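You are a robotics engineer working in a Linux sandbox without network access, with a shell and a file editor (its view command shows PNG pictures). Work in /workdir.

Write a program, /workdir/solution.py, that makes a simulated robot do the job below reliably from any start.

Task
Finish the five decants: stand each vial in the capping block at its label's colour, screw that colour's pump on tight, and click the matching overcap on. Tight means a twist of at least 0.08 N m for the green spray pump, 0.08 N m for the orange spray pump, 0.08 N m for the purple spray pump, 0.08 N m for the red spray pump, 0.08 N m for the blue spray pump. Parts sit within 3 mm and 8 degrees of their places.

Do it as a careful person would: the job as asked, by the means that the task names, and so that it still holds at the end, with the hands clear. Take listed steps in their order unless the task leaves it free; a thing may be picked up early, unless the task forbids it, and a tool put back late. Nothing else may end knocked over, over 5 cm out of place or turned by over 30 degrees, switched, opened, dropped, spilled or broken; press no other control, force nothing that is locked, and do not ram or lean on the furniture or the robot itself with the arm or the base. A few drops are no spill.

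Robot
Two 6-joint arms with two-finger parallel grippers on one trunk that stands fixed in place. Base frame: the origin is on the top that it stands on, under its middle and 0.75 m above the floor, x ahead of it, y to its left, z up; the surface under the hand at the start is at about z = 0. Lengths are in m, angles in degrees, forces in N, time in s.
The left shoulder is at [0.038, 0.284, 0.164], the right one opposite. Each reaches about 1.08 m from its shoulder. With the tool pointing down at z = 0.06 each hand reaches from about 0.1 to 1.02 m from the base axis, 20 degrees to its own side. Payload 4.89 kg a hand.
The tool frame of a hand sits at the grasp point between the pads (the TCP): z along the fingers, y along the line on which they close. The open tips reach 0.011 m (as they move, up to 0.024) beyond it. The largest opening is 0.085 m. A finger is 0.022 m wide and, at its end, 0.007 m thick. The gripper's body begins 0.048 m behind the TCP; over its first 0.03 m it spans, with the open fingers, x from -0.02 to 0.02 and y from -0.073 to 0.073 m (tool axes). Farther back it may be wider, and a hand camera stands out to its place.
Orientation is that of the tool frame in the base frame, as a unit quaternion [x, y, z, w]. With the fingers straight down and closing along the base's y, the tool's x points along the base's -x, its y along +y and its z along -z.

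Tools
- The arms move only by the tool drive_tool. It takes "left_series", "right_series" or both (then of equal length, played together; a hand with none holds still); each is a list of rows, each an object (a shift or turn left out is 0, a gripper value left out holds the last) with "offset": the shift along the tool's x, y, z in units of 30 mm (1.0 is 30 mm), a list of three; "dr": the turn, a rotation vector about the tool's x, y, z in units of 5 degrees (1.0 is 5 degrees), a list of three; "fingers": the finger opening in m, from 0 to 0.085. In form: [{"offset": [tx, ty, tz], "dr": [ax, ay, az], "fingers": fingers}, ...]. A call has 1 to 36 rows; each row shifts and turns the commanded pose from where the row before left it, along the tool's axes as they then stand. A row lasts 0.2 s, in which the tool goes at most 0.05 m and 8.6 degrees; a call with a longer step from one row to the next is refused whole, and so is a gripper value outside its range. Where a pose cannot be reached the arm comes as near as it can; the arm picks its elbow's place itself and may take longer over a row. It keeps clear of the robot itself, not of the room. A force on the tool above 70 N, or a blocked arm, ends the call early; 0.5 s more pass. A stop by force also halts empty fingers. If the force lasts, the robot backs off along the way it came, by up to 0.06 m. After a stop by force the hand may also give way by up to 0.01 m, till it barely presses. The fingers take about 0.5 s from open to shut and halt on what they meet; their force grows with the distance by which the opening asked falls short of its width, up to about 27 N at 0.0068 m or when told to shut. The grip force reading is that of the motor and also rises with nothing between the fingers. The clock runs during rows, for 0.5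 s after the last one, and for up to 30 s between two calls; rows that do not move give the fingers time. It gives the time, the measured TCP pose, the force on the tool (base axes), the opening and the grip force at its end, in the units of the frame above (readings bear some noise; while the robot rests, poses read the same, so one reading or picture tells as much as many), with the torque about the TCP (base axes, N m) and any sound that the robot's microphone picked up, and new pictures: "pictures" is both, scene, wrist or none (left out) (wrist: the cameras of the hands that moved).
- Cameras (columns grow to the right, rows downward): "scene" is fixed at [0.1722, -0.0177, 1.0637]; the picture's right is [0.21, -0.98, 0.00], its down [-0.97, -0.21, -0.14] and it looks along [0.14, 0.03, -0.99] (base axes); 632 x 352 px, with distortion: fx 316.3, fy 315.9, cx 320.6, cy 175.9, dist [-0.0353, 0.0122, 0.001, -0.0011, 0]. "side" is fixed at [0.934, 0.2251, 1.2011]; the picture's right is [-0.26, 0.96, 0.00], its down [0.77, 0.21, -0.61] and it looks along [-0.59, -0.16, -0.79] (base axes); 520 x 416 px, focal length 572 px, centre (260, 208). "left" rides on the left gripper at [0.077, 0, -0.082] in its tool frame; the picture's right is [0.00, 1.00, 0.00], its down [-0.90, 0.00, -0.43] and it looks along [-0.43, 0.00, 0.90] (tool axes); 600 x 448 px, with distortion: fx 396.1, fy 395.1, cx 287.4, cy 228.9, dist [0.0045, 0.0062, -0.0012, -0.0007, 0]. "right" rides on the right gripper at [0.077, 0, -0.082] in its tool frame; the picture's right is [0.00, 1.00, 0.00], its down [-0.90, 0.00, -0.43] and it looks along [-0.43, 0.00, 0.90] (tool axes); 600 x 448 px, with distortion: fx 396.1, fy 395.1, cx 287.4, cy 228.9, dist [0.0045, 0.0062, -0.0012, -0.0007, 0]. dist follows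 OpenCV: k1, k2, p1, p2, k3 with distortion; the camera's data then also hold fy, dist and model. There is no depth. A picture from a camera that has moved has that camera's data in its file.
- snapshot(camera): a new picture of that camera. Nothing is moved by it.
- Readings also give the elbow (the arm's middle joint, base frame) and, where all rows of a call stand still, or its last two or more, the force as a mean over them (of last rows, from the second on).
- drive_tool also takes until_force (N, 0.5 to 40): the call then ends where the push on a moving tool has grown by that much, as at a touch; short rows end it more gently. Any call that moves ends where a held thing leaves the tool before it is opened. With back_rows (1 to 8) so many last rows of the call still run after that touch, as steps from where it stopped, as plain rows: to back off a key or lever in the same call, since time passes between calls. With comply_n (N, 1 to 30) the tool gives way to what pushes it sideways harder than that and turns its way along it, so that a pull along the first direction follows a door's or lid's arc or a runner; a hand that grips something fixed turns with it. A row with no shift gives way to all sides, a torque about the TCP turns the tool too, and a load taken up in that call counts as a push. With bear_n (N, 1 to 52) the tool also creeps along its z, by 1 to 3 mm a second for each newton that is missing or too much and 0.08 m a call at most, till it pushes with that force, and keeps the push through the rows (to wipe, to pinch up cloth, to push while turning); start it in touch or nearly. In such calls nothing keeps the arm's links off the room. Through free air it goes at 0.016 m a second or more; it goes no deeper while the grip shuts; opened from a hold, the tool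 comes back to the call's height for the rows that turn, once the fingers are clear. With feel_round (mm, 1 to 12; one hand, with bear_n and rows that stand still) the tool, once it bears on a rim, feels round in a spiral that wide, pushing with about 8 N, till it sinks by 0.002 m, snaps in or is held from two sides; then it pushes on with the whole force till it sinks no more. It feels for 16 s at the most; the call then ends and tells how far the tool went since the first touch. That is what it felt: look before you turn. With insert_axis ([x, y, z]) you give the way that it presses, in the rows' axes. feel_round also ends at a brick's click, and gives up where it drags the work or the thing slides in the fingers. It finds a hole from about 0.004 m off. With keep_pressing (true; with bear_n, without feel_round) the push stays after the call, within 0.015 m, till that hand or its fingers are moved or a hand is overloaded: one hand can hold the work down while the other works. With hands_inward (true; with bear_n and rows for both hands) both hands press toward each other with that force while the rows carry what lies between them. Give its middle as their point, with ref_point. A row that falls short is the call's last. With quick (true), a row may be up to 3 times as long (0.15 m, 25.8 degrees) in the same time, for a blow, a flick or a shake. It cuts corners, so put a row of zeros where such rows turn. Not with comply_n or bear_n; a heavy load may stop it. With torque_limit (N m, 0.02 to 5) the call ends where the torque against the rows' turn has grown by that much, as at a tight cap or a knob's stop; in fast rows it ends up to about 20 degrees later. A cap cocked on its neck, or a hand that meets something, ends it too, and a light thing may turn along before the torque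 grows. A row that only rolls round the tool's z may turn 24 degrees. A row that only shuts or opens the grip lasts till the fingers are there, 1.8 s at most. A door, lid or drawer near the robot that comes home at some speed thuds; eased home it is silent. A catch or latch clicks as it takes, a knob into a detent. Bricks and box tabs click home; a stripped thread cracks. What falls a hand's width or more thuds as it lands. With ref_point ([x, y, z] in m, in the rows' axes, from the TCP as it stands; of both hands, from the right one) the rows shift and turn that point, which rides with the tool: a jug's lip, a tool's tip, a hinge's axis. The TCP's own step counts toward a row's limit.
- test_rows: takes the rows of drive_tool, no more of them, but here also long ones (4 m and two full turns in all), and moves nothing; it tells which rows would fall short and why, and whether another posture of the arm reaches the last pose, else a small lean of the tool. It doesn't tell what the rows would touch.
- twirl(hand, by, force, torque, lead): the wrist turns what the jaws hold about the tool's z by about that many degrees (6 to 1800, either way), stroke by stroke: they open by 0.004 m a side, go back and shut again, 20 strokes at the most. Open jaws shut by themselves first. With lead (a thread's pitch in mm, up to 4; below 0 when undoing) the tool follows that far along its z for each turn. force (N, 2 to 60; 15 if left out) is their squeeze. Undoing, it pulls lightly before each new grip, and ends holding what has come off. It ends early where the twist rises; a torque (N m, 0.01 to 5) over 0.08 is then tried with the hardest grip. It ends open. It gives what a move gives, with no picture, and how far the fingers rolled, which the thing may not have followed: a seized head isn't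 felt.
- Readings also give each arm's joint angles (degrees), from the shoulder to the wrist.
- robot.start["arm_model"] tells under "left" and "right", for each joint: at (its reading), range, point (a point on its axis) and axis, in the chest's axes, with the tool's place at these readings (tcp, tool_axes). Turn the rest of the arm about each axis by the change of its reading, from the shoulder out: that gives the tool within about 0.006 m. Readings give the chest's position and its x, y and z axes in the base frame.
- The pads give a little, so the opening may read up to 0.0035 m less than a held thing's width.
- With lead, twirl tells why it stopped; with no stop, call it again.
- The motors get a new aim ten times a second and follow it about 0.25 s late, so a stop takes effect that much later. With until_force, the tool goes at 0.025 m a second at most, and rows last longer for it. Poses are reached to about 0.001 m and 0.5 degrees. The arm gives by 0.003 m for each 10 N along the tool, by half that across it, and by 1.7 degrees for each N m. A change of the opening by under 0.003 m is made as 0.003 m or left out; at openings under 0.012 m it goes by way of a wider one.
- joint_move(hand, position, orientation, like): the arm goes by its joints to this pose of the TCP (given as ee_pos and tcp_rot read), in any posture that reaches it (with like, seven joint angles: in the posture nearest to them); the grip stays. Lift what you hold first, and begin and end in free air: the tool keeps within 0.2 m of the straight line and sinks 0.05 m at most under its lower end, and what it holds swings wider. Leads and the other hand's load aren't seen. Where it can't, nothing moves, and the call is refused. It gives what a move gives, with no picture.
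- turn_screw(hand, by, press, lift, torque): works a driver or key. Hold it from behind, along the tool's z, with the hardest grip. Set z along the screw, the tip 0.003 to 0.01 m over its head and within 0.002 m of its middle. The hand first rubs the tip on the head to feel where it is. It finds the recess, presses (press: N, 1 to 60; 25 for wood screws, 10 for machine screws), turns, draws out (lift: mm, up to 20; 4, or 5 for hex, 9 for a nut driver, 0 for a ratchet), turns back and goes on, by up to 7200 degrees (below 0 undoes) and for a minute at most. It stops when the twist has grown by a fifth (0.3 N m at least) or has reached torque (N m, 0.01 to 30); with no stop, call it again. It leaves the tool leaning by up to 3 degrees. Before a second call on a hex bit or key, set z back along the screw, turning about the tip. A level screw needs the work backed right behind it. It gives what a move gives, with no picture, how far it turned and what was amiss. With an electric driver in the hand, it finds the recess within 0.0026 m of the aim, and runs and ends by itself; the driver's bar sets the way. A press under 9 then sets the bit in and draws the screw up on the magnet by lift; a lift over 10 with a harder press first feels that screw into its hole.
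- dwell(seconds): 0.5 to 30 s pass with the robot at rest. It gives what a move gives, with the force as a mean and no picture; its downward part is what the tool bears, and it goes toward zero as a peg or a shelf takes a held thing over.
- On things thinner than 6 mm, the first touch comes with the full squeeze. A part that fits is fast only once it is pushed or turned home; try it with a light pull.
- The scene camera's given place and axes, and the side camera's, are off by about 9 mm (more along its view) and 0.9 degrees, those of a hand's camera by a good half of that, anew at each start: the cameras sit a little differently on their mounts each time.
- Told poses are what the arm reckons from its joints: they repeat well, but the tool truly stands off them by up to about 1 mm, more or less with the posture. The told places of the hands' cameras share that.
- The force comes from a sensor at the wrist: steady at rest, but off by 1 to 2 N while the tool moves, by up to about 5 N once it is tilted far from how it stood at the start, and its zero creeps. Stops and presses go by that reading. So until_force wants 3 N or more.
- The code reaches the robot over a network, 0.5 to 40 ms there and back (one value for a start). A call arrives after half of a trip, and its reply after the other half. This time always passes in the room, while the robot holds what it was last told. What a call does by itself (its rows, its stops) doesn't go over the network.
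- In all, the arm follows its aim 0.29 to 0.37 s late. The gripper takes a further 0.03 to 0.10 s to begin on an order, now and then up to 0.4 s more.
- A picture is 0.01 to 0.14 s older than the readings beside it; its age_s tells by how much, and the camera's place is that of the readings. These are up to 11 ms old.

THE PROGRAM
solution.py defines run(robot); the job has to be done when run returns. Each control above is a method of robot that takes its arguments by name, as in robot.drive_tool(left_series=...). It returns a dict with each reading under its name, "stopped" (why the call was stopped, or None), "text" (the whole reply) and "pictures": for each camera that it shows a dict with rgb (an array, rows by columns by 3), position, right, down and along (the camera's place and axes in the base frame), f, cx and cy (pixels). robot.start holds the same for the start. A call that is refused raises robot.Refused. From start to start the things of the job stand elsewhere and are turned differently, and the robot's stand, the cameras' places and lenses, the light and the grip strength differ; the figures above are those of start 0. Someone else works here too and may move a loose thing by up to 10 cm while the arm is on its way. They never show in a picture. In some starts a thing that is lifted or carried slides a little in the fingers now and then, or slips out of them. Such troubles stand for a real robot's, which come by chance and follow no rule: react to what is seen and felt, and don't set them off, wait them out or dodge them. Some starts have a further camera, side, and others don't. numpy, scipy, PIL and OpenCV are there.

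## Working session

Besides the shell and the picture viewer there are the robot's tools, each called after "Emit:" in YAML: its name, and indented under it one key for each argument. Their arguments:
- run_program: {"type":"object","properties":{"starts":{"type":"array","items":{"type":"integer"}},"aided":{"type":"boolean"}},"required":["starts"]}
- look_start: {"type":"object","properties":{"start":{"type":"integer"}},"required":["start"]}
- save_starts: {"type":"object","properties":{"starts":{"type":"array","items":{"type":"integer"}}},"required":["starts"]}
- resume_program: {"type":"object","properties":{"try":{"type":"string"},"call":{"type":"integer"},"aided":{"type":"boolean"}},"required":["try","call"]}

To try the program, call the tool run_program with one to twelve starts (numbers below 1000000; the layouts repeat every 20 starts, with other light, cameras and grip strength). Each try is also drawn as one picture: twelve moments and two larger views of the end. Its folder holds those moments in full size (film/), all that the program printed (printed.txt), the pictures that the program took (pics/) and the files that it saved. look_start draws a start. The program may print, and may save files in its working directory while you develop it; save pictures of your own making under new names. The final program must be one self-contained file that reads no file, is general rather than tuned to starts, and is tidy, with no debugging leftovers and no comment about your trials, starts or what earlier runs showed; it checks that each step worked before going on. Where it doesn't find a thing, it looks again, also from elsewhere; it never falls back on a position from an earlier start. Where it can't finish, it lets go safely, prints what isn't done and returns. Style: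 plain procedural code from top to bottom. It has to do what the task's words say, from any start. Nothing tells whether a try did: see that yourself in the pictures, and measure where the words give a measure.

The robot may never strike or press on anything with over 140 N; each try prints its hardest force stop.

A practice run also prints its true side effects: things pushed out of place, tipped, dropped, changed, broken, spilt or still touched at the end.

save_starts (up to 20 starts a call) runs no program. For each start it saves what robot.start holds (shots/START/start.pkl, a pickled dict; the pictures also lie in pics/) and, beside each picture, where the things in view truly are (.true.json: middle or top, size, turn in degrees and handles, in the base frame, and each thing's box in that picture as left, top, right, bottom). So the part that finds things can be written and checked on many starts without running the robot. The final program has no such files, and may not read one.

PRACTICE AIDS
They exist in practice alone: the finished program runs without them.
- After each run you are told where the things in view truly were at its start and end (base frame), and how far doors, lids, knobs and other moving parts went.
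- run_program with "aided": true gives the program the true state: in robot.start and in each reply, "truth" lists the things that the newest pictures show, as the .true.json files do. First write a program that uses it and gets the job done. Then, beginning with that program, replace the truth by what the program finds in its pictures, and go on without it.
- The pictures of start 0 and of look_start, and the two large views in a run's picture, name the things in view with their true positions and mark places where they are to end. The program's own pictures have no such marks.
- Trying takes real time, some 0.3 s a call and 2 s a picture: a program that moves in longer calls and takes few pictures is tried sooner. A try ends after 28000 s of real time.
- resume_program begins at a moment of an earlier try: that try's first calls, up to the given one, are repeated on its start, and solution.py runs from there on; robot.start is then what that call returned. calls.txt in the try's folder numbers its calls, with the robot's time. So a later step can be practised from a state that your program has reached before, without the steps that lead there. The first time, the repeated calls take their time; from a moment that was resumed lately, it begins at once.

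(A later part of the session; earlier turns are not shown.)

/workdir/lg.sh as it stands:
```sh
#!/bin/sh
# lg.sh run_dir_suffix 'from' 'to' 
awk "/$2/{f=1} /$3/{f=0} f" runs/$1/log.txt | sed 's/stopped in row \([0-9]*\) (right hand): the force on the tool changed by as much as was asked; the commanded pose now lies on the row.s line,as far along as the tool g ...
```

Emit:
run_program:
  starts: [123,124,125,126,127,128,130,131,132,133,141,149]

```text
start 123: the program ran to its end; ended at 1336 s after 806 calls; force stops 0; side effects: none; picture: runs/030_start123/film.png
truly, at the start (base frame, m): capping block middle [0.232, 0.091, 0.016], turned -97.0 degrees; citrus decant vial middle [0.331, 0.363, 0.034], turned -94.0 degrees; amber decant vial middle [0.278, 0.285, 0.034], turned -94.0 degrees; violet decant vial middle [0.324, 0.255, 0.034], turned -94.0 degrees; cedar decant vial middle [0.328, 0.309, 0.034], turned -94.0 degrees; marine decant vial middle [0.198, 0.294, 0.028], turned 63.0 degrees; green spray pump middle [0.28, -0.139, 0.036], turned -74.0 degrees; green overcap middle [0.242, -0.189, 0.034], turned -74.0 degrees; orange spray pump middle [0.3, -0.211, 0.036], turned -74.0 degrees; orange overcap middle [0.211, -0.082, 0.034], turned -74.0 degrees; purple spray pump middle [0.259, -0.068, 0.036], turned -74.0 degrees; purple overcap middle [0.252, -0.224, 0.034], turned -74.0 degrees; red spray pump middle [0.29, -0.175, 0.036], turned -74.0 degrees; red overcap middle [0.221, -0.118, 0.034], turned -74.0 degrees; blue spray pump middle [0.269, -0.104, 0.036], turned -74.0 degrees; blue overcap middle [0.232, -0.153, 0.034], turned -74.0 degrees
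truly, at the end (base frame, m): capping block middle [0.233, 0.091, 0.016], turned -97.0 degrees; citrus decant vial middle [0.243, 0.176, 0.04], turned -97.0 degrees; amber decant vial middle [0.238, 0.134, 0.04], turned -97.0 degrees; violet decant vial middle [0.233, 0.091, 0.04], turned -7.0 degrees; cedar decant vial middle [0.227, 0.049, 0.04], turned -7.0 degrees; marine decant vial middle [0.223, 0.005, 0.04], turned -7.0 degrees; green spray pump middle [0.243, 0.176, 0.056], turned -72.0 degrees; green overcap middle [0.243, 0.176, 0.073], turned 37.0 degrees; orange spray pump middle [0.238, 0.134, 0.056], turned 80.0 degrees; orange overcap middle [0.238, 0.134, 0.073], turned -83.0 degrees; purple spray pump middle [0.233, 0.091, 0.056], turned -73.0 degrees; purple overcap middle [0.233, 0.091, 0.073], turned 69.0 degrees; red spray pump middle [0.227, 0.049, 0.056], turned -44.0 degrees; red overcap middle [0.227, 0.049, 0.073], turned -80.0 degrees; blue spray pump middle [0.223, 0.005, 0.056], turned -68.0 degrees; blue overcap middle [0.223, 0.005, 0.073], turned -61.0 degrees
purple overcap: it does not go in
blue overcap: it does not go in
All five decants are finished.

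start 124: the program ran to its end; ended at 1599 s after 916 calls; force stops 0; side effects: none; picture: runs/030_start124/film.png
truly, at the start (base frame, m): capping block middle [0.202, 0.043, 0.016], turned -148.0 degrees; citrus decant vial middle [0.309, 0.392, 0.028], turned -170.0 degrees; amber decant vial middle [0.197, 0.267, 0.034], turned -96.0 degrees; violet decant vial middle [0.242, 0.235, 0.034], turned -96.0 degrees; cedar decant vial middle [0.248, 0.289, 0.034], turned -96.0 degrees; marine decant vial middle [0.203, 0.321, 0.034], turned -96.0 degrees; green spray pump middle [0.259, -0.159, 0.036], turned -92.0 degrees; green overcap middle [0.207, -0.195, 0.034], turned -92.0 degrees; orange spray pump middle [0.256, -0.233, 0.036], turned -92.0 degrees; orange overcap middle [0.211, -0.084, 0.034], turned -92.0 degrees; purple spray pump middle [0.261, -0.086, 0.036], turned -92.0 degrees; purple overcap middle [0.206, -0.232, 0.034], turned -92.0 degrees; red spray pump middle [0.257, -0.196, 0.036], turned -92.0 degrees; red overcap middle [0.21, -0.121, 0.034], turned -92.0 degrees; blue spray pump middle [0.26, -0.123, 0.036], turned -92.0 degrees; blue overcap middle [0.209, -0.158, 0.034], turned -92.0 degrees
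truly, at the end (base frame, m): capping block middle [0.202, 0.043, 0.016], turned -148.0 degrees; citrus decant vial middle [0.275, 0.088, 0.04], turned 122.0 degrees; amber decant vial middle [0.238, 0.065, 0.04], turned -151.0 degrees; violet decant vial middle [0.203, 0.042, 0.04], turned -148.0 degrees; cedar decant vial middle [0.166, 0.02, 0.04], turned -148.0 degrees; marine decant vial middle [0.129, -0.003, 0.04], turned -151.0 degrees; green spray pump middle [0.275, 0.088, 0.056], turned -66.0 degrees; green overcap middle [0.275, 0.088, 0.073], turned 19.0 degrees; orange spray pump middle [0.238, 0.065, 0.056], turned 64.0 degrees; orange overcap middle [0.238, 0.065, 0.074], turned -88.0 degrees; purple spray pump middle [0.203, 0.042, 0.056], turned -78.0 degrees; purple overcap middle [0.203, 0.042, 0.073], turned 49.0 degrees; red spray pump middle [0.166, 0.02, 0.056], turned 38.0 degrees; red overcap middle [0.166, 0.02, 0.073], turned -80.0 degrees; blue spray pump middle [0.129, -0.003, 0.056], turned -88.0 degrees; blue overcap middle [0.129, -0.003, 0.073], turned -74.0 degrees
purple overcap: it does not go in
red overcap: it does not go in
red overcap: it does not go in
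All five decants are finished.

start 125: the program ran to its end; ended at 902 s after 668 calls; force stops 0; side effects: none; picture: runs/030_start125/film.png
truly, at the start (base frame, m): capping block middle [0.215, 0.059, 0.016], turned 157.0 degrees; citrus decant vial middle [0.266, 0.37, 0.034], turned -65.0 degrees; amber decant vial middle [0.258, 0.276, 0.034], turned -65.0 degrees; violet decant vial middle [0.313, 0.272, 0.034], turned -65.0 degrees; cedar decant vial middle [0.29, 0.321, 0.034], turned -65.0 degrees; marine decant vial middle [0.235, 0.325, 0.034], turned -65.0 degrees; green spray pump middle [0.253, -0.146, 0.036], turned -82.0 degrees; green overcap middle [0.209, -0.189, 0.034], turned -82.0 degrees; orange spray pump middle [0.263, -0.219, 0.036], turned -82.0 degrees; orange overcap middle [0.194, -0.079, 0.034], turned -82.0 degrees; purple spray pump middle [0.243, -0.072, 0.036], turned -82.0 degrees; purple overcap middle [0.214, -0.226, 0.034], turned -82.0 degrees; red spray pump middle [0.258, -0.182, 0.036], turned -82.0 degrees; red overcap middle [0.199, -0.116, 0.034], turned -82.0 degrees; blue spray pump middle [0.248, -0.109, 0.036], turned -82.0 degrees; blue overcap middle [0.204, -0.152, 0.034], turned -82.0 degrees
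truly, at the end (base frame, m): capping block middle [0.214, 0.058, 0.016], turned 157.0 degrees; citrus decant vial middle [0.293, 0.024, 0.04], turned 157.0 degrees; amber decant vial middle [0.254, 0.041, 0.04], turned -113.0 degrees; violet decant vial middle [0.215, 0.059, 0.04], turned -113.0 degrees; cedar decant vial middle [0.175, 0.075, 0.04], turned -113.0 degrees; marine decant vial middle [0.135, 0.092, 0.04], turned -113.0 degrees; green spray pump middle [0.293, 0.024, 0.056], turned -93.0 degrees; green overcap middle [0.293, 0.024, 0.073], turned 18.0 degrees; orange spray pump middle [0.254, 0.041, 0.056], turned 68.0 degrees; orange overcap middle [0.254, 0.041, 0.073], turned -113.0 degrees; purple spray pump middle [0.215, 0.059, 0.056], turned -78.0 degrees; purple overcap middle [0.215, 0.059, 0.073], turned 31.0 degrees; red spray pump middle [0.175, 0.075, 0.056], turned 36.0 degrees; red overcap middle [0.175, 0.075, 0.073], turned -120.0 degrees; blue spray pump middle [0.135, 0.092, 0.056], turned -76.0 degrees; blue overcap middle [0.135, 0.092, 0.073], turned -103.0 degrees
All five decants are finished.

start 126: the program ran to its end; ended at 1043 s after 713 calls; force stops 0; side effects: none; picture: runs/030_start126/film.png
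truly, at the start (base frame, m): capping block middle [0.204, 0.115, 0.016], turned 66.0 degrees; citrus decant vial middle [0.281, 0.393, 0.034], turned -100.0 degrees; amber decant vial middle [0.219, 0.322, 0.034], turned -100.0 degrees; violet decant vial middle [0.262, 0.287, 0.034], turned -100.0 degrees; cedar decant vial middle [0.271, 0.34, 0.034], turned -100.0 degrees; marine decant vial middle [0.229, 0.375, 0.034], turned -100.0 degrees; green spray pump middle [0.284, -0.11, 0.036], turned -90.0 degrees; green overcap middle [0.235, -0.147, 0.034], turned -90.0 degrees; orange spray pump middle [0.285, -0.184, 0.036], turned -90.0 degrees; orange overcap middle [0.234, -0.036, 0.034], turned -90.0 degrees; purple spray pump middle [0.284, -0.036, 0.036], turned -90.0 degrees; purple overcap middle [0.235, -0.184, 0.034], turned -90.0 degrees; red spray pump middle [0.285, -0.147, 0.036], turned -90.0 degrees; red overcap middle [0.234, -0.073, 0.034], turned -90.0 degrees; blue spray pump middle [0.284, -0.073, 0.036], turned -90.0 degrees; blue overcap middle [0.234, -0.11, 0.034], turned -90.0 degrees
truly, at the end (base frame, m): capping block middle [0.205, 0.115, 0.016], turned 65.0 degrees; citrus decant vial middle [0.169, 0.037, 0.04], turned -115.0 degrees; amber decant vial middle [0.187, 0.077, 0.04], turned -115.0 degrees; violet decant vial middle [0.205, 0.115, 0.04], turned -115.0 degrees; cedar decant vial middle [0.223, 0.154, 0.04], turned -25.0 degrees; marine decant vial middle [0.241, 0.194, 0.04], turned -115.0 degrees; green spray pump middle [0.169, 0.037, 0.056], turned -35.0 degrees; green overcap middle [0.169, 0.037, 0.073], turned 20.0 degrees; orange spray pump middle [0.187, 0.077, 0.056], turned 54.0 degrees; orange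 overcap middle [0.187, 0.077, 0.073], turned -89.0 degrees; purple spray pump middle [0.205, 0.115, 0.056], turned -27.0 degrees; purple overcap middle [0.205, 0.115, 0.073], turned 75.0 degrees; red spray pump middle [0.223, 0.154, 0.056], turned -30.0 degrees; red overcap middle [0.223, 0.154, 0.073], turned -100.0 degrees; blue spray pump middle [0.241, 0.194, 0.056], turned -45.0 degrees; blue overcap middle [0.241, 0.194, 0.073], turned -84.0 degrees
All five decants are finished.

start 127: the program ran to its end; ended at 1369 s after 817 calls; force stops 0; side effects: none; picture: runs/030_start127/film.png
truly, at the start (base frame, m): capping block middle [0.21, 0.045, 0.016], turned 22.0 degrees; citrus decant vial middle [0.293, 0.371, 0.034], turned -71.0 degrees; amber decant vial middle [0.275, 0.278, 0.034], turned -71.0 degrees; violet decant vial middle [0.329, 0.269, 0.034], turned -71.0 degrees; cedar decant vial middle [0.311, 0.32, 0.034], turned -71.0 degrees; marine decant vial middle [0.257, 0.329, 0.034], turned -71.0 degrees; green spray pump middle [0.287, -0.153, 0.036], turned -101.0 degrees; green overcap middle [0.231, -0.18, 0.034], turned -101.0 degrees; orange overcap middle [0.253, -0.071, 0.034], turned -101.0 degrees; purple spray pump middle [0.302, -0.08, 0.036], turned -101.0 degrees; purple overcap middle [0.224, -0.216, 0.034], turned -101.0 degrees; red spray pump middle [0.28, -0.189, 0.036], turned -101.0 degrees; red overcap middle [0.245, -0.107, 0.034], turned -101.0 degrees; blue spray pump middle [0.294, -0.117, 0.036], turned -101.0 degrees; blue overcap middle [0.238, -0.143, 0.034], turned -101.0 degrees; dropper cap middle [0.466, 0.135, 0.054], turned 120.0 degrees
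truly, at the end (base frame, m): capping block middle [0.208, 0.041, 0.016], turned 23.0 degrees; citrus decant vial middle [0.129, 0.008, 0.04], turned -157.0 degrees; amber decant vial middle [0.169, 0.025, 0.04], turned -68.0 degrees; violet decant vial middle [0.208, 0.042, 0.04], turned -67.0 degrees; cedar decant vial middle [0.248, 0.058, 0.04], turned -67.0 degrees; marine decant vial middle [0.286, 0.076, 0.04], turned -157.0 degrees; green spray pump middle [0.129, 0.008, 0.056], turned -79.0 degrees; green overcap middle [0.129, 0.008, 0.073], turned 11.0 degrees; orange overcap middle [0.169, 0.025, 0.073], turned -109.0 degrees; purple spray pump middle [0.208, 0.042, 0.056], turned -81.0 degrees; purple overcap middle [0.208, 0.042, 0.073], turned 39.0 degrees; red spray pump middle [0.248, 0.058, 0.056], turned 14.0 degrees; red overcap middle [0.248, 0.058, 0.073], turned -110.0 degrees; blue spray pump middle [0.286, 0.076, 0.056], turned -98.0 degrees; blue overcap middle [0.286, 0.076, 0.073], turned -95.0 degrees; pump stand middle [0.263, -0.148, 0.02], turned -101.0 degrees
purple overcap: it does not go in
purple overcap: it does not go in
All five decants are finished.

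start 128: the program ran to its end; ended at 2047 s after 1071 calls; force stops 0; side effects: none; picture: runs/030_start128/film.png
truly, at the start (base frame, m): capping block middle [0.197, 0.156, 0.016], turned -160.0 degrees; citrus decant vial middle [0.28, 0.428, 0.034], turned -71.0 degrees; amber decant vial middle [0.261, 0.336, 0.034], turned -71.0 degrees; violet decant vial middle [0.316, 0.326, 0.034], turned -71.0 degrees; cedar decant vial middle [0.298, 0.377, 0.034], turned -71.0 degrees; marine decant vial middle [0.244, 0.387, 0.034], turned -71.0 degrees; green spray pump middle [0.26, -0.038, 0.036], turned -100.0 degrees; green overcap middle [0.204, -0.065, 0.034], turned -100.0 degrees; orange spray pump middle [0.246, -0.111, 0.036], turned -100.0 degrees; orange overcap middle [0.224, 0.044, 0.034], turned -100.0 degrees; purple spray pump middle [0.273, 0.035, 0.036], turned -100.0 degrees; purple overcap middle [0.197, -0.102, 0.034], turned -100.0 degrees; red spray pump middle [0.253, -0.074, 0.036], turned -100.0 degrees; red overcap middle [0.217, 0.007, 0.034], turned -100.0 degrees; blue spray pump middle [0.266, -0.002, 0.036], turned -100.0 degrees; blue overcap middle [0.21, -0.029, 0.034], turned -100.0 degrees
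truly, at the end (base frame, m): capping block middle [0.198, 0.156, 0.016], turned -160.0 degrees; citrus decant vial middle [0.279, 0.185, 0.04], turned -160.0 degrees; amber decant vial middle [0.239, 0.171, 0.04], turned -160.0 degrees; violet decant vial middle [0.198, 0.157, 0.04], turned -70.0 degrees; cedar decant vial middle [0.157, 0.142, 0.04], turned -70.0 degrees; marine decant vial middle [0.116, 0.126, 0.04], turned -160.0 degrees; green spray pump middle [0.279, 0.185, 0.056], turned -89.0 degrees; green overcap middle [0.279, 0.185, 0.073], turned 8.0 degrees; orange spray pump middle [0.239, 0.171, 0.056], turned 43.0 degrees; orange overcap middle [0.239, 0.171, 0.073], turned -111.0 degrees; purple spray pump middle [0.198, 0.157, 0.056], turned -95.0 degrees; purple overcap middle [0.201, -0.101, 0.034], turned -100.0 degrees; red spray pump middle [0.157, 0.142, 0.056], turned 17.0 degrees; red overcap middle [0.157, 0.142, 0.073], turned -78.0 degrees; blue spray pump middle [0.116, 0.126, 0.056], turned -106.0 degrees; blue overcap middle [0.116, 0.126, 0.073], turned -102.0 degrees
green overcap: it does not go in
purple overcap: it does not go in
purple overcap: it does not go in
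purple overcap: it does not go in
purple overcap: it does not go in
purple overcap: it does not go in
Not done: purple overcap

start 130: the program ran to its end; ended at 1956 s after 1145 calls; force stops 0; side effects: none; picture: runs/030_start130/film.png
truly, at the start (base frame, m): capping block middle [0.247, 0.015, 0.016], turned -127.0 degrees; citrus decant vial middle [0.218, 0.313, 0.034], turned -72.0 degrees; amber decant vial middle [0.198, 0.221, 0.034], turned -72.0 degrees; violet decant vial middle [0.252, 0.21, 0.034], turned -72.0 degrees; cedar decant vial middle [0.235, 0.261, 0.034], turned -72.0 degrees; marine decant vial middle [0.181, 0.272, 0.034], turned -72.0 degrees; green spray pump middle [0.259, -0.214, 0.036], turned -92.0 degrees; green overcap middle [0.208, -0.249, 0.034], turned -92.0 degrees; orange spray pump middle [0.256, -0.288, 0.036], turned -92.0 degrees; orange overcap middle [0.212, -0.138, 0.034], turned -92.0 degrees; purple spray pump middle [0.262, -0.14, 0.036], turned -92.0 degrees; purple overcap middle [0.206, -0.286, 0.034], turned -92.0 degrees; red spray pump middle [0.258, -0.251, 0.036], turned -92.0 degrees; red overcap middle [0.21, -0.175, 0.034], turned -92.0 degrees; blue spray pump middle [0.26, -0.177, 0.036], turned -92.0 degrees; blue overcap middle [0.209, -0.212, 0.034], turned -92.0 degrees
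truly, at the end (base frame, m): capping block middle [0.247, 0.015, 0.016], turned -127.0 degrees; citrus decant vial middle [0.299, 0.084, 0.04], turned 143.0 degrees; amber decant vial middle [0.272, 0.049, 0.04], turned -37.0 degrees; violet decant vial middle [0.247, 0.015, 0.04], turned -37.0 degrees; cedar decant vial middle [0.22, -0.019, 0.04], turned -37.0 degrees; marine decant vial middle [0.195, -0.053, 0.04], turned -127.0 degrees; green spray pump middle [0.299, 0.084, 0.056], turned -121.0 degrees; green overcap middle [0.299, 0.084, 0.073], turned -24.0 degrees; orange spray pump middle [0.299, 0.039, 0.039], turned -164.0 degrees; orange overcap middle [0.211, -0.139, 0.034], turned -91.0 degrees; purple spray pump middle [0.247, 0.015, 0.056], turned -91.0 degrees; purple overcap middle [0.247, 0.015, 0.073], turned -63.0 degrees; red spray pump middle [0.22, -0.019, 0.056], turned 31.0 degrees; red overcap middle [0.22, -0.019, 0.073], turned -90.0 degrees; blue spray pump middle [0.195, -0.053, 0.056], turned -77.0 degrees; blue overcap middle [0.195, -0.053, 0.073], turned -82.0 degrees
orange pump: it does not show in its place
orange pump: it does not show in its place
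orange pump: it does not show in its place
orange pump: it does not show in its place
orange pump: it does not show in its place
Not done: orange pump, orange overcap

start 131: the program ran to its end; ended at 922 s after 670 calls; force stops 0; side effects: none; picture: runs/030_start131/film.png
truly, at the start (base frame, m): capping block middle [0.198, 0.081, 0.016], turned 108.0 degrees; citrus decant vial middle [0.269, 0.368, 0.034], turned -106.0 degrees; amber decant vial middle [0.2, 0.303, 0.034], turned -106.0 degrees; violet decant vial middle [0.239, 0.264, 0.034], turned -106.0 degrees; cedar decant vial middle [0.254, 0.316, 0.034], turned -106.0 degrees; marine decant vial middle [0.215, 0.355, 0.034], turned -106.0 degrees; green spray pump middle [0.255, -0.147, 0.036], turned -81.0 degrees; green overcap middle [0.211, -0.191, 0.034], turned -81.0 degrees; orange spray pump middle [0.266, -0.22, 0.036], turned -81.0 degrees; orange overcap middle [0.194, -0.081, 0.034], turned -81.0 degrees; purple spray pump middle [0.243, -0.074, 0.036], turned -81.0 degrees; purple overcap middle [0.216, -0.228, 0.034], turned -81.0 degrees; red spray pump middle [0.26, -0.184, 0.036], turned -81.0 degrees; red overcap middle [0.2, -0.118, 0.034], turned -81.0 degrees; blue spray pump middle [0.249, -0.11, 0.036], turned -81.0 degrees; blue overcap middle [0.205, -0.155, 0.034], turned -81.0 degrees
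truly, at the end (base frame, m): capping block middle [0.198, 0.081, 0.016], turned 108.0 degrees; citrus decant vial middle [0.224, 0.0, 0.04], turned -162.0 degrees; amber decant vial middle [0.212, 0.04, 0.04], turned -72.0 degrees; violet decant vial middle [0.198, 0.081, 0.04], turned -75.0 degrees; cedar decant vial middle [0.185, 0.122, 0.04], turned 18.0 degrees; marine decant vial middle [0.171, 0.163, 0.04], turned -74.0 degrees; green spray pump middle [0.224, 0.0, 0.056], turned 6.0 degrees; green overcap middle [0.224, 0.0, 0.073], turned 32.0 degrees; orange spray pump middle [0.212, 0.04, 0.056], turned 65.0 degrees; orange overcap middle [0.212, 0.04, 0.073], turned -85.0 degrees; purple spray pump middle [0.198, 0.081, 0.056], turned -85.0 degrees; purple overcap middle [0.198, 0.081, 0.073], turned 73.0 degrees; red spray pump middle [0.185, 0.122, 0.056], turned -6.0 degrees; red overcap middle [0.185, 0.122, 0.073], turned -75.0 degrees; blue spray pump middle [0.171, 0.163, 0.056], turned -58.0 degrees; blue overcap middle [0.171, 0.163, 0.073], turned -56.0 degrees
All five decants are finished.

start 132: the program ran to its end; ended at 1063 s after 720 calls; force stops 0; side effects: none; picture: runs/030_start132/film.png
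truly, at the start (base frame, m): capping block middle [0.215, 0.102, 0.016], turned 32.0 degrees; citrus decant vial middle [0.242, 0.384, 0.034], turned -84.0 degrees; amber decant vial middle [0.203, 0.298, 0.034], turned -84.0 degrees; violet decant vial middle [0.254, 0.277, 0.034], turned -84.0 degrees; cedar decant vial middle [0.248, 0.33, 0.034], turned -84.0 degrees; marine decant vial middle [0.198, 0.352, 0.034], turned -84.0 degrees; green spray pump middle [0.258, -0.141, 0.036], turned -64.0 degrees; green overcap middle [0.23, -0.196, 0.034], turned -64.0 degrees; orange spray pump middle [0.291, -0.207, 0.036], turned -64.0 degrees; orange overcap middle [0.181, -0.097, 0.034], turned -64.0 degrees; purple spray pump middle [0.226, -0.075, 0.036], turned -64.0 degrees; purple overcap middle [0.246, -0.229, 0.034], turned -64.0 degrees; red spray pump middle [0.275, -0.174, 0.036], turned -64.0 degrees; red overcap middle [0.197, -0.13, 0.034], turned -64.0 degrees; blue spray pump middle [0.242, -0.108, 0.036], turned -64.0 degrees; blue overcap middle [0.214, -0.163, 0.034], turned -64.0 degrees
truly, at the end (base frame, m): capping block middle [0.213, 0.101, 0.016], turned 32.0 degrees; citrus decant vial middle [0.141, 0.055, 0.04], turned -148.0 degrees; amber decant vial middle [0.178, 0.078, 0.04], turned -148.0 degrees; violet decant vial middle [0.213, 0.101, 0.04], turned -148.0 degrees; cedar decant vial middle [0.25, 0.124, 0.04], turned -148.0 degrees; marine decant vial middle [0.286, 0.147, 0.04], turned -148.0 degrees; green spray pump middle [0.141, 0.055, 0.056], turned -62.0 degrees; green overcap middle [0.141, 0.055, 0.073], turned 57.0 degrees; orange spray pump middle [0.178, 0.078, 0.056], turned 21.0 degrees; orange overcap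 middle [0.178, 0.078, 0.073], turned -88.0 degrees; purple spray pump middle [0.213, 0.101, 0.056], turned -70.0 degrees; purple overcap middle [0.213, 0.101, 0.073], turned 87.0 degrees; red spray pump middle [0.25, 0.124, 0.056], turned -40.0 degrees; red overcap middle [0.25, 0.124, 0.073], turned -75.0 degrees; blue spray pump middle [0.286, 0.147, 0.056], turned -100.0 degrees; blue overcap middle [0.286, 0.147, 0.073], turned -75.0 degrees
All five decants are finished.

start 133: the program ran to its end; ended at 935 s after 681 calls; force stops 0; side effects: none; picture: runs/030_start133/film.png
truly, at the start (base frame, m): capping block middle [0.22, 0.138, 0.016], turned -73.0 degrees; citrus decant vial middle [0.316, 0.414, 0.034], turned -107.0 degrees; amber decant vial middle [0.246, 0.351, 0.034], turned -107.0 degrees; violet decant vial middle [0.283, 0.31, 0.034], turned -107.0 degrees; cedar decant vial middle [0.3, 0.362, 0.034], turned -107.0 degrees; marine decant vial middle [0.262, 0.402, 0.034], turned -107.0 degrees; green spray pump middle [0.253, -0.106, 0.036], turned -95.0 degrees; green overcap middle [0.201, -0.139, 0.034], turned -95.0 degrees; orange spray pump middle [0.247, -0.18, 0.036], turned -95.0 degrees; orange overcap middle [0.21, -0.028, 0.034], turned -95.0 degrees; purple spray pump middle [0.26, -0.033, 0.036], turned -95.0 degrees; purple overcap middle [0.197, -0.176, 0.034], turned -95.0 degrees; red spray pump middle [0.25, -0.143, 0.036], turned -95.0 degrees; red overcap middle [0.207, -0.065, 0.034], turned -95.0 degrees; blue spray pump middle [0.257, -0.069, 0.036], turned -95.0 degrees; blue overcap middle [0.204, -0.102, 0.034], turned -95.0 degrees
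truly, at the end (base frame, m): capping block middle [0.22, 0.138, 0.016], turned -73.0 degrees; citrus decant vial middle [0.194, 0.22, 0.04], turned -165.0 degrees; amber decant vial middle [0.207, 0.179, 0.04], turned -75.0 degrees; violet decant vial middle [0.22, 0.138, 0.04], turned -75.0 degrees; cedar decant vial middle [0.232, 0.097, 0.04], turned -73.0 degrees; marine decant vial middle [0.246, 0.055, 0.04], turned -73.0 degrees; green spray pump middle [0.194, 0.22, 0.056], turned -78.0 degrees; green overcap middle [0.194, 0.22, 0.073], turned 18.0 degrees; orange spray pump middle [0.207, 0.179, 0.056], turned 37.0 degrees; orange overcap middle [0.208, 0.179, 0.074], turned -95.0 degrees; purple spray pump middle [0.22, 0.138, 0.056], turned -102.0 degrees; purple overcap middle [0.22, 0.138, 0.073], turned 50.0 degrees; red spray pump middle [0.232, 0.097, 0.056], turned 23.0 degrees; red overcap middle [0.232, 0.097, 0.073], turned -86.0 degrees; blue spray pump middle [0.246, 0.055, 0.056], turned -100.0 degrees; blue overcap middle [0.246, 0.055, 0.073], turned -76.0 degrees
All five decants are finished.

start 141: the program ran to its end; ended at 1545 s after 918 calls; force stops 0; side effects: none; picture: runs/030_start141/film.png
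truly, at the start (base frame, m): capping block middle [0.193, 0.03, 0.016], turned -28.0 degrees; citrus decant vial middle [0.316, 0.367, 0.034], turned -90.0 degrees; amber decant vial middle [0.269, 0.286, 0.034], turned -90.0 degrees; violet decant vial middle [0.317, 0.259, 0.034], turned -90.0 degrees; cedar decant vial middle [0.317, 0.313, 0.034], turned -90.0 degrees; marine decant vial middle [0.268, 0.34, 0.034], turned -90.0 degrees; green spray pump middle [0.256, -0.161, 0.036], turned -90.0 degrees; green overcap middle [0.206, -0.198, 0.034], turned -90.0 degrees; orange spray pump middle [0.256, -0.235, 0.036], turned -90.0 degrees; orange overcap middle [0.206, -0.087, 0.034], turned -90.0 degrees; purple spray pump middle [0.256, -0.087, 0.036], turned -90.0 degrees; purple overcap middle [0.206, -0.235, 0.034], turned -90.0 degrees; red spray pump middle [0.256, -0.198, 0.036], turned -90.0 degrees; red overcap middle [0.206, -0.124, 0.034], turned -90.0 degrees; blue spray pump middle [0.256, -0.124, 0.036], turned -90.0 degrees; blue overcap middle [0.206, -0.161, 0.034], turned -90.0 degrees
truly, at the end (base frame, m): capping block middle [0.194, 0.028, 0.016], turned -28.0 degrees; citrus decant vial middle [0.119, 0.069, 0.04], turned -121.0 degrees; amber decant vial middle [0.156, 0.049, 0.04], turned 152.0 degrees; violet decant vial middle [0.195, 0.027, 0.04], turned -118.0 degrees; cedar decant vial middle [0.231, 0.008, 0.04], turned -118.0 degrees; marine decant vial middle [0.27, -0.013, 0.04], turned 152.0 degrees; green spray pump middle [0.119, 0.069, 0.056], turned -61.0 degrees; green overcap middle [0.119, 0.069, 0.073], turned 34.0 degrees; orange spray pump middle [0.156, 0.049, 0.056], turned 70.0 degrees; orange overcap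 middle [0.156, 0.049, 0.073], turned -82.0 degrees; purple spray pump middle [0.195, 0.027, 0.056], turned -81.0 degrees; purple overcap middle [0.195, 0.027, 0.073], turned 52.0 degrees; red spray pump middle [0.231, 0.008, 0.056], turned 40.0 degrees; red overcap middle [0.231, 0.008, 0.073], turned -73.0 degrees; blue spray pump middle [0.27, -0.013, 0.056], turned -80.0 degrees; blue overcap middle [0.27, -0.013, 0.073], turned -75.0 degrees
purple overcap: it does not go in
purple overcap: it does not go in
red overcap: it does not go in
All five decants are finished.

start 149: the program ran to its end; ended at 969 s after 678 calls; force stops 0; side effects: none; picture: runs/030_start149/film.png
truly, at the start (base frame, m): capping block middle [0.249, 0.062, 0.016], turned 121.0 degrees; citrus decant vial middle [0.292, 0.339, 0.034], turned -83.0 degrees; amber decant vial middle [0.254, 0.253, 0.034], turned -83.0 degrees; violet decant vial middle [0.305, 0.232, 0.034], turned -83.0 degrees; cedar decant vial middle [0.298, 0.285, 0.034], turned -83.0 degrees; marine decant vial middle [0.247, 0.306, 0.034], turned -83.0 degrees; green spray pump middle [0.274, -0.157, 0.036], turned -87.0 degrees; green overcap middle [0.226, -0.197, 0.034], turned -87.0 degrees; orange spray pump middle [0.277, -0.231, 0.036], turned -87.0 degrees; orange overcap middle [0.22, -0.086, 0.034], turned -87.0 degrees; purple spray pump middle [0.27, -0.083, 0.036], turned -87.0 degrees; purple overcap middle [0.228, -0.234, 0.034], turned -87.0 degrees; red spray pump middle [0.276, -0.194, 0.036], turned -87.0 degrees; red overcap middle [0.222, -0.123, 0.034], turned -87.0 degrees; blue spray pump middle [0.272, -0.12, 0.036], turned -87.0 degrees; blue overcap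 middle [0.224, -0.16, 0.034], turned -87.0 degrees
truly, at the end (base frame, m): capping block middle [0.249, 0.062, 0.016], turned 121.0 degrees; citrus decant vial middle [0.293, -0.012, 0.04], turned -149.0 degrees; amber decant vial middle [0.271, 0.025, 0.04], turned -149.0 degrees; violet decant vial middle [0.249, 0.062, 0.04], turned 31.0 degrees; cedar decant vial middle [0.226, 0.099, 0.04], turned 31.0 degrees; marine decant vial middle [0.205, 0.136, 0.04], turned -59.0 degrees; green spray pump middle [0.293, -0.012, 0.056], turned -99.0 degrees; green overcap middle [0.293, -0.012, 0.073], turned 5.0 degrees; orange spray pump middle [0.271, 0.025, 0.056], turned 73.0 degrees; orange overcap middle [0.271, 0.025, 0.073], turned -71.0 degrees; purple spray pump middle [0.249, 0.062, 0.056], turned -77.0 degrees; purple overcap middle [0.249, 0.062, 0.073], turned 80.0 degrees; red spray pump middle [0.226, 0.099, 0.056], turned 32.0 degrees; red overcap middle [0.226, 0.099, 0.073], turned -63.0 degrees; blue spray pump middle [0.205, 0.136, 0.056], turned -65.0 degrees; blue overcap middle [0.205, 0.136, 0.073], turned -58.0 degrees
All five decants are finished.
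```

```bash
cd /workdir; python rep.py 30 | cut -c1-330; ./lg.sh 030_start130 '===== pump orange' '===== pump purple' 250 | grep -v ' test ' | head -40
```

```text
## runs/030_start123
 Vg: h6 | Vo: h7 | Vp: h6 | Vr: SLID [ 0. -0. -7.7] 2.9 [0.5 1.27 1.27] h-1 | Vb: h7
 Pg: h5 FEEL h-1 r4:0.14 t358 | Po: h0 r2:0.13 t354 | Pp: h5 FEEL h-0 r3:0.14 t357 | Pr: h3 FEEL h-2 r3:0.14 t359 | Pb: h-0 r2:0.13 t354
 Og: h11 FEEL h2 | Oo: h11 FEEL h11 FEEL h2 top2.0 | Op: h11 FEEL h11 FEEL h11 h11 FEEL h12 FEEL h11 h11 FEEL h11 FEEL h11 <TROUBLE it does not go in> h-0 h12 FEEL h12 FEEL h2 top2.0 | Or: h11 FEEL h11 FEEL h1 | Ob: h11 FEEL h12 FEEL h11 h11 FEEL h11 FEEL h11 h15 FEEL h12 FEEL h12 <TROUBLE it does not go in> h0 h11 FEEL h1 <real
## runs/030_start124
 Vg: h7 | Vo: h6 | Vp: h6 | Vr: h11 | Vb: h7
 Pg: h0 r7:0.13 t376 | Po: h0 r4:0.15 t363 | Pp: h5 FEEL h-2 r3:0.13 t355 | Pr: h4 FEEL h-2 r4:0.13 t361 | Pb: h0 r5:0.16 t366
 Og: h10 FEEL h10 FEEL h11 h10 FEEL h1 | Oo: h1 | Op: h10 FEEL h10 FEEL h10 h14 FEEL h10 FEEL h10 h10 FEEL h10 FEEL h10 <TROUBLE it does not go in> h-0 h11 FEEL h11 FEEL h10 h10 FEEL h1 | Or: h10 FEEL h10 FEEL h11 h10 FEEL h10 FEEL h11 h14 FEEL h10 FEEL h11 <TROUBLE it does not go in> h-0 h10 FEEL h11 FEEL h11 h13 FEEL h11 FEEL 
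## runs/030_start125
 Vg: SLID [ 0. -0.1 -2.5] 2.7 [0.8 1.23 1.27] h17 FEEL h3 | Vo: h6 | Vp: h6 | Vr: h7 | Vb: h6
 Pg: h-0 r6:0.13 t371 | Po: h-1 r3:0.14 t360 | Pp: h-0 r3:0.13 t356 | Pr: h-0 r12:0.13 t393 | Pb: h-1 r2:0.15 t356
 Og: h10 FEEL h10 FEEL h10 h10 FEEL h0 | Oo: h11 FEEL h1 | Op: h10 FEEL h0 | Or: h10 FEEL h1 | Ob: h10 FEEL h1 <real time 793 cpu 56>
## runs/030_start126
 Vg: h6 | Vo: h6 | Vp: h20 FEEL h5 | Vr: h6 | Vb: h19 FEEL h5
 Pg: h4 FEEL h-2 r7:0.15 t370 | Po: h-0 r6:0.15 t372 | Pp: h-1 r3:0.13 t361 | Pr: h-0 r4:0.13 t365 | Pb: h-1 r3:0.13 t358
 Og: h10 FEEL h1 | Oo: h9 FEEL h9 FEEL h9 h9 FEEL h-0 | Op: h10 FEEL h10 FEEL h11 h10 FEEL h0 | Or: h10 FEEL h10 FEEL h11 h10 FEEL h0 | Ob: h10 FEEL h10 FEEL h11 h10 FEEL h1 <real time 927 cpu 60>
## runs/030_start127
 Vg: h13 FEEL h6 B[-1.6, -3.0, -0.2, 1.0] | Vo: h7 | Vp: h19 FEEL h6 | Vr: h6 | Vb: h6
 Pg: h4 FEEL h-1 r3:0.13 t362 | Po: h-0 r3:0.14 t361 | Pp: h4 FEEL h-1 r2:0.13 t359 | Pr: h4 FEEL h-1 r4:0.14 t360 | Pb: h4 FEEL h-2 r3:0.13 t356
 Og: h10 FEEL h0 | Oo: h10 FEEL h0 | Op: h11 FEEL h10 FEEL h11 h10 FEEL h11 FEEL h11 h11 FEEL h11 FEEL h11 <TROUBLE it does not go in> h0 h14 FEEL h11 FEEL h11 h14 FEEL h11 FEEL h11 h10 FEEL h10 FEEL h11 <TROUBLE it does not go in> h-0 h10 FEEL h10 FEEL h1 | Or: h10 FEEL h10 FEEL h0 | Ob: h10 FEEL h11 FEEL h1 tint 1.48 <real tim
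## runs/030_start128
 Vg: h6 | Vo: h19 FEEL h6 | Vp: h18 FEEL h6 | Vr: h6 | Vb: h6
 Pg: h-0 r5:0.15 t366 | Po: h12 FEEL h-1 r4:0.14 t362 | Pp: h-1 r6:0.13 t370 | Pr: h4 FEEL h-2 r2:0.14 t354 | Pb: h4 FEEL h-1 r2:0.14 t357
 Og: h10 FEEL h10 FEEL h8 h10 FEEL h10 FEEL h10 h10 FEEL h10 FEEL h10 <TROUBLE it does not go in> h-0 h10 FEEL h1 | Oo: h10 FEEL h0 | Op: h10 FEEL h10 FEEL h11 h11 FEEL h10 FEEL h11 h14 FEEL h11 FEEL h11 <TROUBLE it does not go in> h-0 h13 FEEL h10 FEEL h10 h24 FEEL h24 FEEL h24 h10 FEEL h10 FEEL h10 <TROUBLE it does not go in> 
## runs/030_start130
 Vg: h6 | Vo: h6 | Vp: h6 | Vr: h6 | Vb: h18 FEEL h5
 Pg: h-0 r5:0.14 t371 | Po: SLID [ 0. -0.2 -5.4] 18.6 [0.9 0.78 0.98] h2 tint 0.87 <TROUBLE it does not show in its place> tint 0.86 <TROUBLE it does not show in its place> tint 0.87 <TROUBLE it does not show in its place> tint 0.87 <TROUBLE it does not show in its place> tint 0.87 <TROUBLE it does not show in its place> | Pp: h
 Og: h10 FEEL h10 FEEL h10 h10 FEEL h10 FEEL h9 h10 FEEL h10 FEEL h-0 | Op: sta(s0.40,L0.41) h13 FEEL h13 FEEL h10 h13 FEEL h11 FEEL h10 h0 | Or: h10 FEEL h11 FEEL h1 | Ob: h10 FEEL h10 FEEL h10 h10 FEEL h10 FEEL h1 <real time 1880 cpu 636>
## runs/030_start131
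 Vg: h6 | Vo: h7 | Vp: h6 | Vr: h6 | Vb: h6
 Pg: h5 FEEL h0 r4:0.15 t364 | Po: h0 r6:0.13 t365 | Pp: h0 r3:0.14 t362 | Pr: h0 r2:0.13 t350 | Pb: h1 r5:0.14 t366
 Og: h11 FEEL h11 FEEL h11 h1 | Oo: sta(s0.60,L0.30) h11 FEEL h11 FEEL h11 h11 FEEL h12 FEEL h4 | Op: h1 | Or: h11 FEEL h2 top2.0 | Ob: h1 top2.1 <real time 1004 cpu 58>
## runs/030_start132
 Vg: h6 | Vo: h7 | Vp: h19 FEEL h6 B[-2.1, -1.0, -0.2, 0.3] | Vr: h19 FEEL h6 | Vb: h6
 Pg: h4 FEEL h-0 r5:0.13 t368 | Po: h0 r3:0.14 t359 | Pp: h5 FEEL h-1 r6:0.14 t376 | Pr: h-0 r3:0.14 t357 | Pb: h-0 r3:0.15 t357
 Og: h10 FEEL h10 FEEL h11 h10 FEEL h0 | Oo: h10 FEEL h10 FEEL h11 h10 FEEL h1 | Op: h10 FEEL h10 FEEL h10 h10 FEEL h1 | Or: h10 FEEL h10 FEEL h11 h10 FEEL h1 | Ob: h10 FEEL h11 FEEL h1 <real time 1091 cpu 61>
## runs/030_start133
 Vg: h20 FEEL h7 | Vo: h7 | Vp: h19 FEEL h6 | Vr: h6 | Vb: h7
 Pg: h0 r9:0.14 t384 | Po: h-1 r3:0.13 t360 | Pp: h5 FEEL h-0 r4:0.14 t353 | Pr: h5 FEEL h-1 r7:0.14 t374 | Pb: h-0 r2:0.14 t356
 Og: h1 | Oo: h1 | Op: h1 | Or: h11 FEEL h1 | Ob: h11 FEEL h11 FEEL h10 h11 FEEL h11 FEEL h11 h10 FEEL h1 <real time 1072 cpu 59>
## runs/030_start141
 Vg: h7 | Vo: h19 FEEL h7 | Vp: h19 FEEL h7 B[0.9, -1.9, 0.3, 0.1] | Vr: h19 FEEL h6 | Vb: h6
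 Pg: h0 r5:0.13 t364 | Po: h0 r3:0.15 t358 | Pp: h0 r3:0.14 t360 | Pr: h5 FEEL h-0 r3:0.14 t357 | Pb: h-0 r4:0.17 t358
 Og: h1 | Oo: h11 FEEL h1 | Op: h11 FEEL h11 FEEL h12 h11 FEEL h11 FEEL h11 h11 FEEL h11 FEEL h11 <TROUBLE it does not go in> h0 h14 FEEL h11 FEEL h10 h14 FEEL h14 FEEL h14 SLID [-0. 1.4 0.8] 2.1 [0.89 1.12 1.15] h11 FEEL h11 FEEL h12 <TROUBLE it does not go in> h-0 h23 FEEL h10 FEEL h10 h23 FEEL h0 | Or: h10 FEEL h10 FEEL h10 h
## runs/030_start149
 Vg: h7 | Vo: h5 | Vp: h6 | Vr: h6 | Vb: h7
 Pg: h4 FEEL h-1 r7:0.14 t377 | Po: h-1 r3:0.13 t357 | Pp: h0 r3:0.13 t359 | Pr: h5 FEEL h-0 r5:0.14 t368 | Pb: h-0 r6:0.13 t373
 Og: h10 FEEL h11 FEEL h10 h10 FEEL h11 FEEL h0 | Oo: h10 FEEL h0 | Op: h10 FEEL h11 FEEL h1 | Or: h10 FEEL h10 FEEL h1 | Ob: h11 FEEL h1 <real time 854 cpu 59>
   >> ===== pump orange
#258 310s drive  [258.4,-288.2,115.8] yaw=95.0 z=[0.2,0.3] F=[-0.5,0.3,0.2] Tz=0.0 w=25.2  
#259 pic hover pump orange
   >> standing pump orange [ 256.7 -288.4   39.5] moved [ 0.2 -0.4  0. ] s 0.96 L 0.94
#260 311s drive  [258.4,-288.2,115.8] yaw=95.0 z=[0.2,0.3] F=[-0.4,0.4,0.3] Tz=0.01 w=25.2  
#261 314s drive {'until_force': 4} [257.9,-288.7,66.2] yaw=95.0 z=[0.2,0.3] F=[-0.5,0.4,0.3] Tz=0.01 w=25.2  
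#262 315s drive  [257.9,-288.7,66.2] yaw=95.0 z=[0.2,0.3] F=[-0.6,0.3,0.6] Tz=0.0 w=13.3  
#263 pic held pump orange
   >> standing pump orange [ 258.7 -288.2   39.5] moved [1.9 0.2 0. ] s 0.72 L 0.75
   >> grasp [0.3 0.7 0.5]
#264 317s drive  [258.5,-288.6,110.0] yaw=95.0 z=[0.1,0.2] F=[-0.2,-0.3,-0.8] Tz=-0.02 w=13.3  
#268 323s drive  [273.1,49.3,165.4] yaw=218.2 z=[0.2,-0.5] F=[-0.1,-0.6,-0.3] Tz=-0.01 w=13.3  
#269 pic over pump orange
   >> edges 153 154 44
   >> block [ 0.21  0.28  0.29 -0.1 ]
   >> grip [ 0.  -0.2 -5.4] 18.6 [0.9  0.78 0.98]
   >> SLID
#270 325s drive  [279.1,53.2,157.2] yaw=218.0 z=[-13.7,-12.2] F=[-0.1,0.1,0.2] Tz=-0.01 w=13.3  
   >> aim error [ 0.6 -0.3]
#271 330s drive {'until_force': 3.5} [278.6,52.6,94.2] yaw=218.0 z=[-13.8,-12.2] F=[-0.2,0.5,1.1] Tz=0.01 w=12.7 STOP21 
   >> height 1.6
#272 331s drive  [279.3,53.3,94.1] yaw=218.1 z=[-13.4,-12.0] F=[0.8,0.4,0.9] Tz=-0.02 w=22.4  
#273 332s drive  [279.1,52.9,119.0] yaw=218.1 z=[-13.4,-12.0] F=[0.0,0.4,0.0] Tz=-0.01 w=22.4  
#274 333s drive  [279.0,53.2,139.8] yaw=218.2 z=[-13.8,-12.2] F=[0.0,-0.1,0.4] Tz=-0.04 w=22.4  
#278 336s drive  [273.0,50.2,139.7] yaw=217.8 z=[-0.1,0.2] F=[-0.8,0.2,-0.3] Tz=-0.01 w=22.4  
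#279 pic after pump orange
   >> edges 144 146 41
   >> block [-0.05 -0.26 -0.    0.03]
   >> tint 0.87
   >> TROUBLE it does not show in its place
#280 337s drive  [273.0,50.2,139.7] yaw=217.8 z=[-0.1,0.2] F=[-0.8,0.1,-0.3] Tz=0.0 w=32.4  
#281 338s drive  [273.1,50.2,165.1] yaw=217.8 z=[-0.1,0.2] F=[0.0,-0.2,-0.6] Tz=-0.02 w=32.4  
#282 339s drive  [273.1,50.2,164.9] yaw=217.8 z=[-0.1,0.2] F=[0.2,-0.1,-0.7] Tz=-0.02 w=32.4  
#284 342s drive  [226.4,50.3,213.1] yaw=180.1 z=[8.3,-0.1] F=[-0.4,0.0,-0.1] Tz=-0.01 w=84.8  
#285 pic survey
#287 345s drive  [235.0,29.9,213.3] yaw=224.9 z=[5.8,5.5] F=[-0.5,0.2,-0.4] Tz=0.0 w=84.8  
#288 pic survey
#290 348s drive  [255.1,21.6,213.4] yaw=269.8 z=[0.2,7.9] F=[-0.8,0.6,-0.3] Tz=-0.03 w=84.8  
#291 pic survey
#293 351s drive  [274.9,29.8,213.3] yaw=315.0 z=[-5.4,5.7] F=[-1.0,-0.1,0.3] Tz=-0.02 w=84.8  
```

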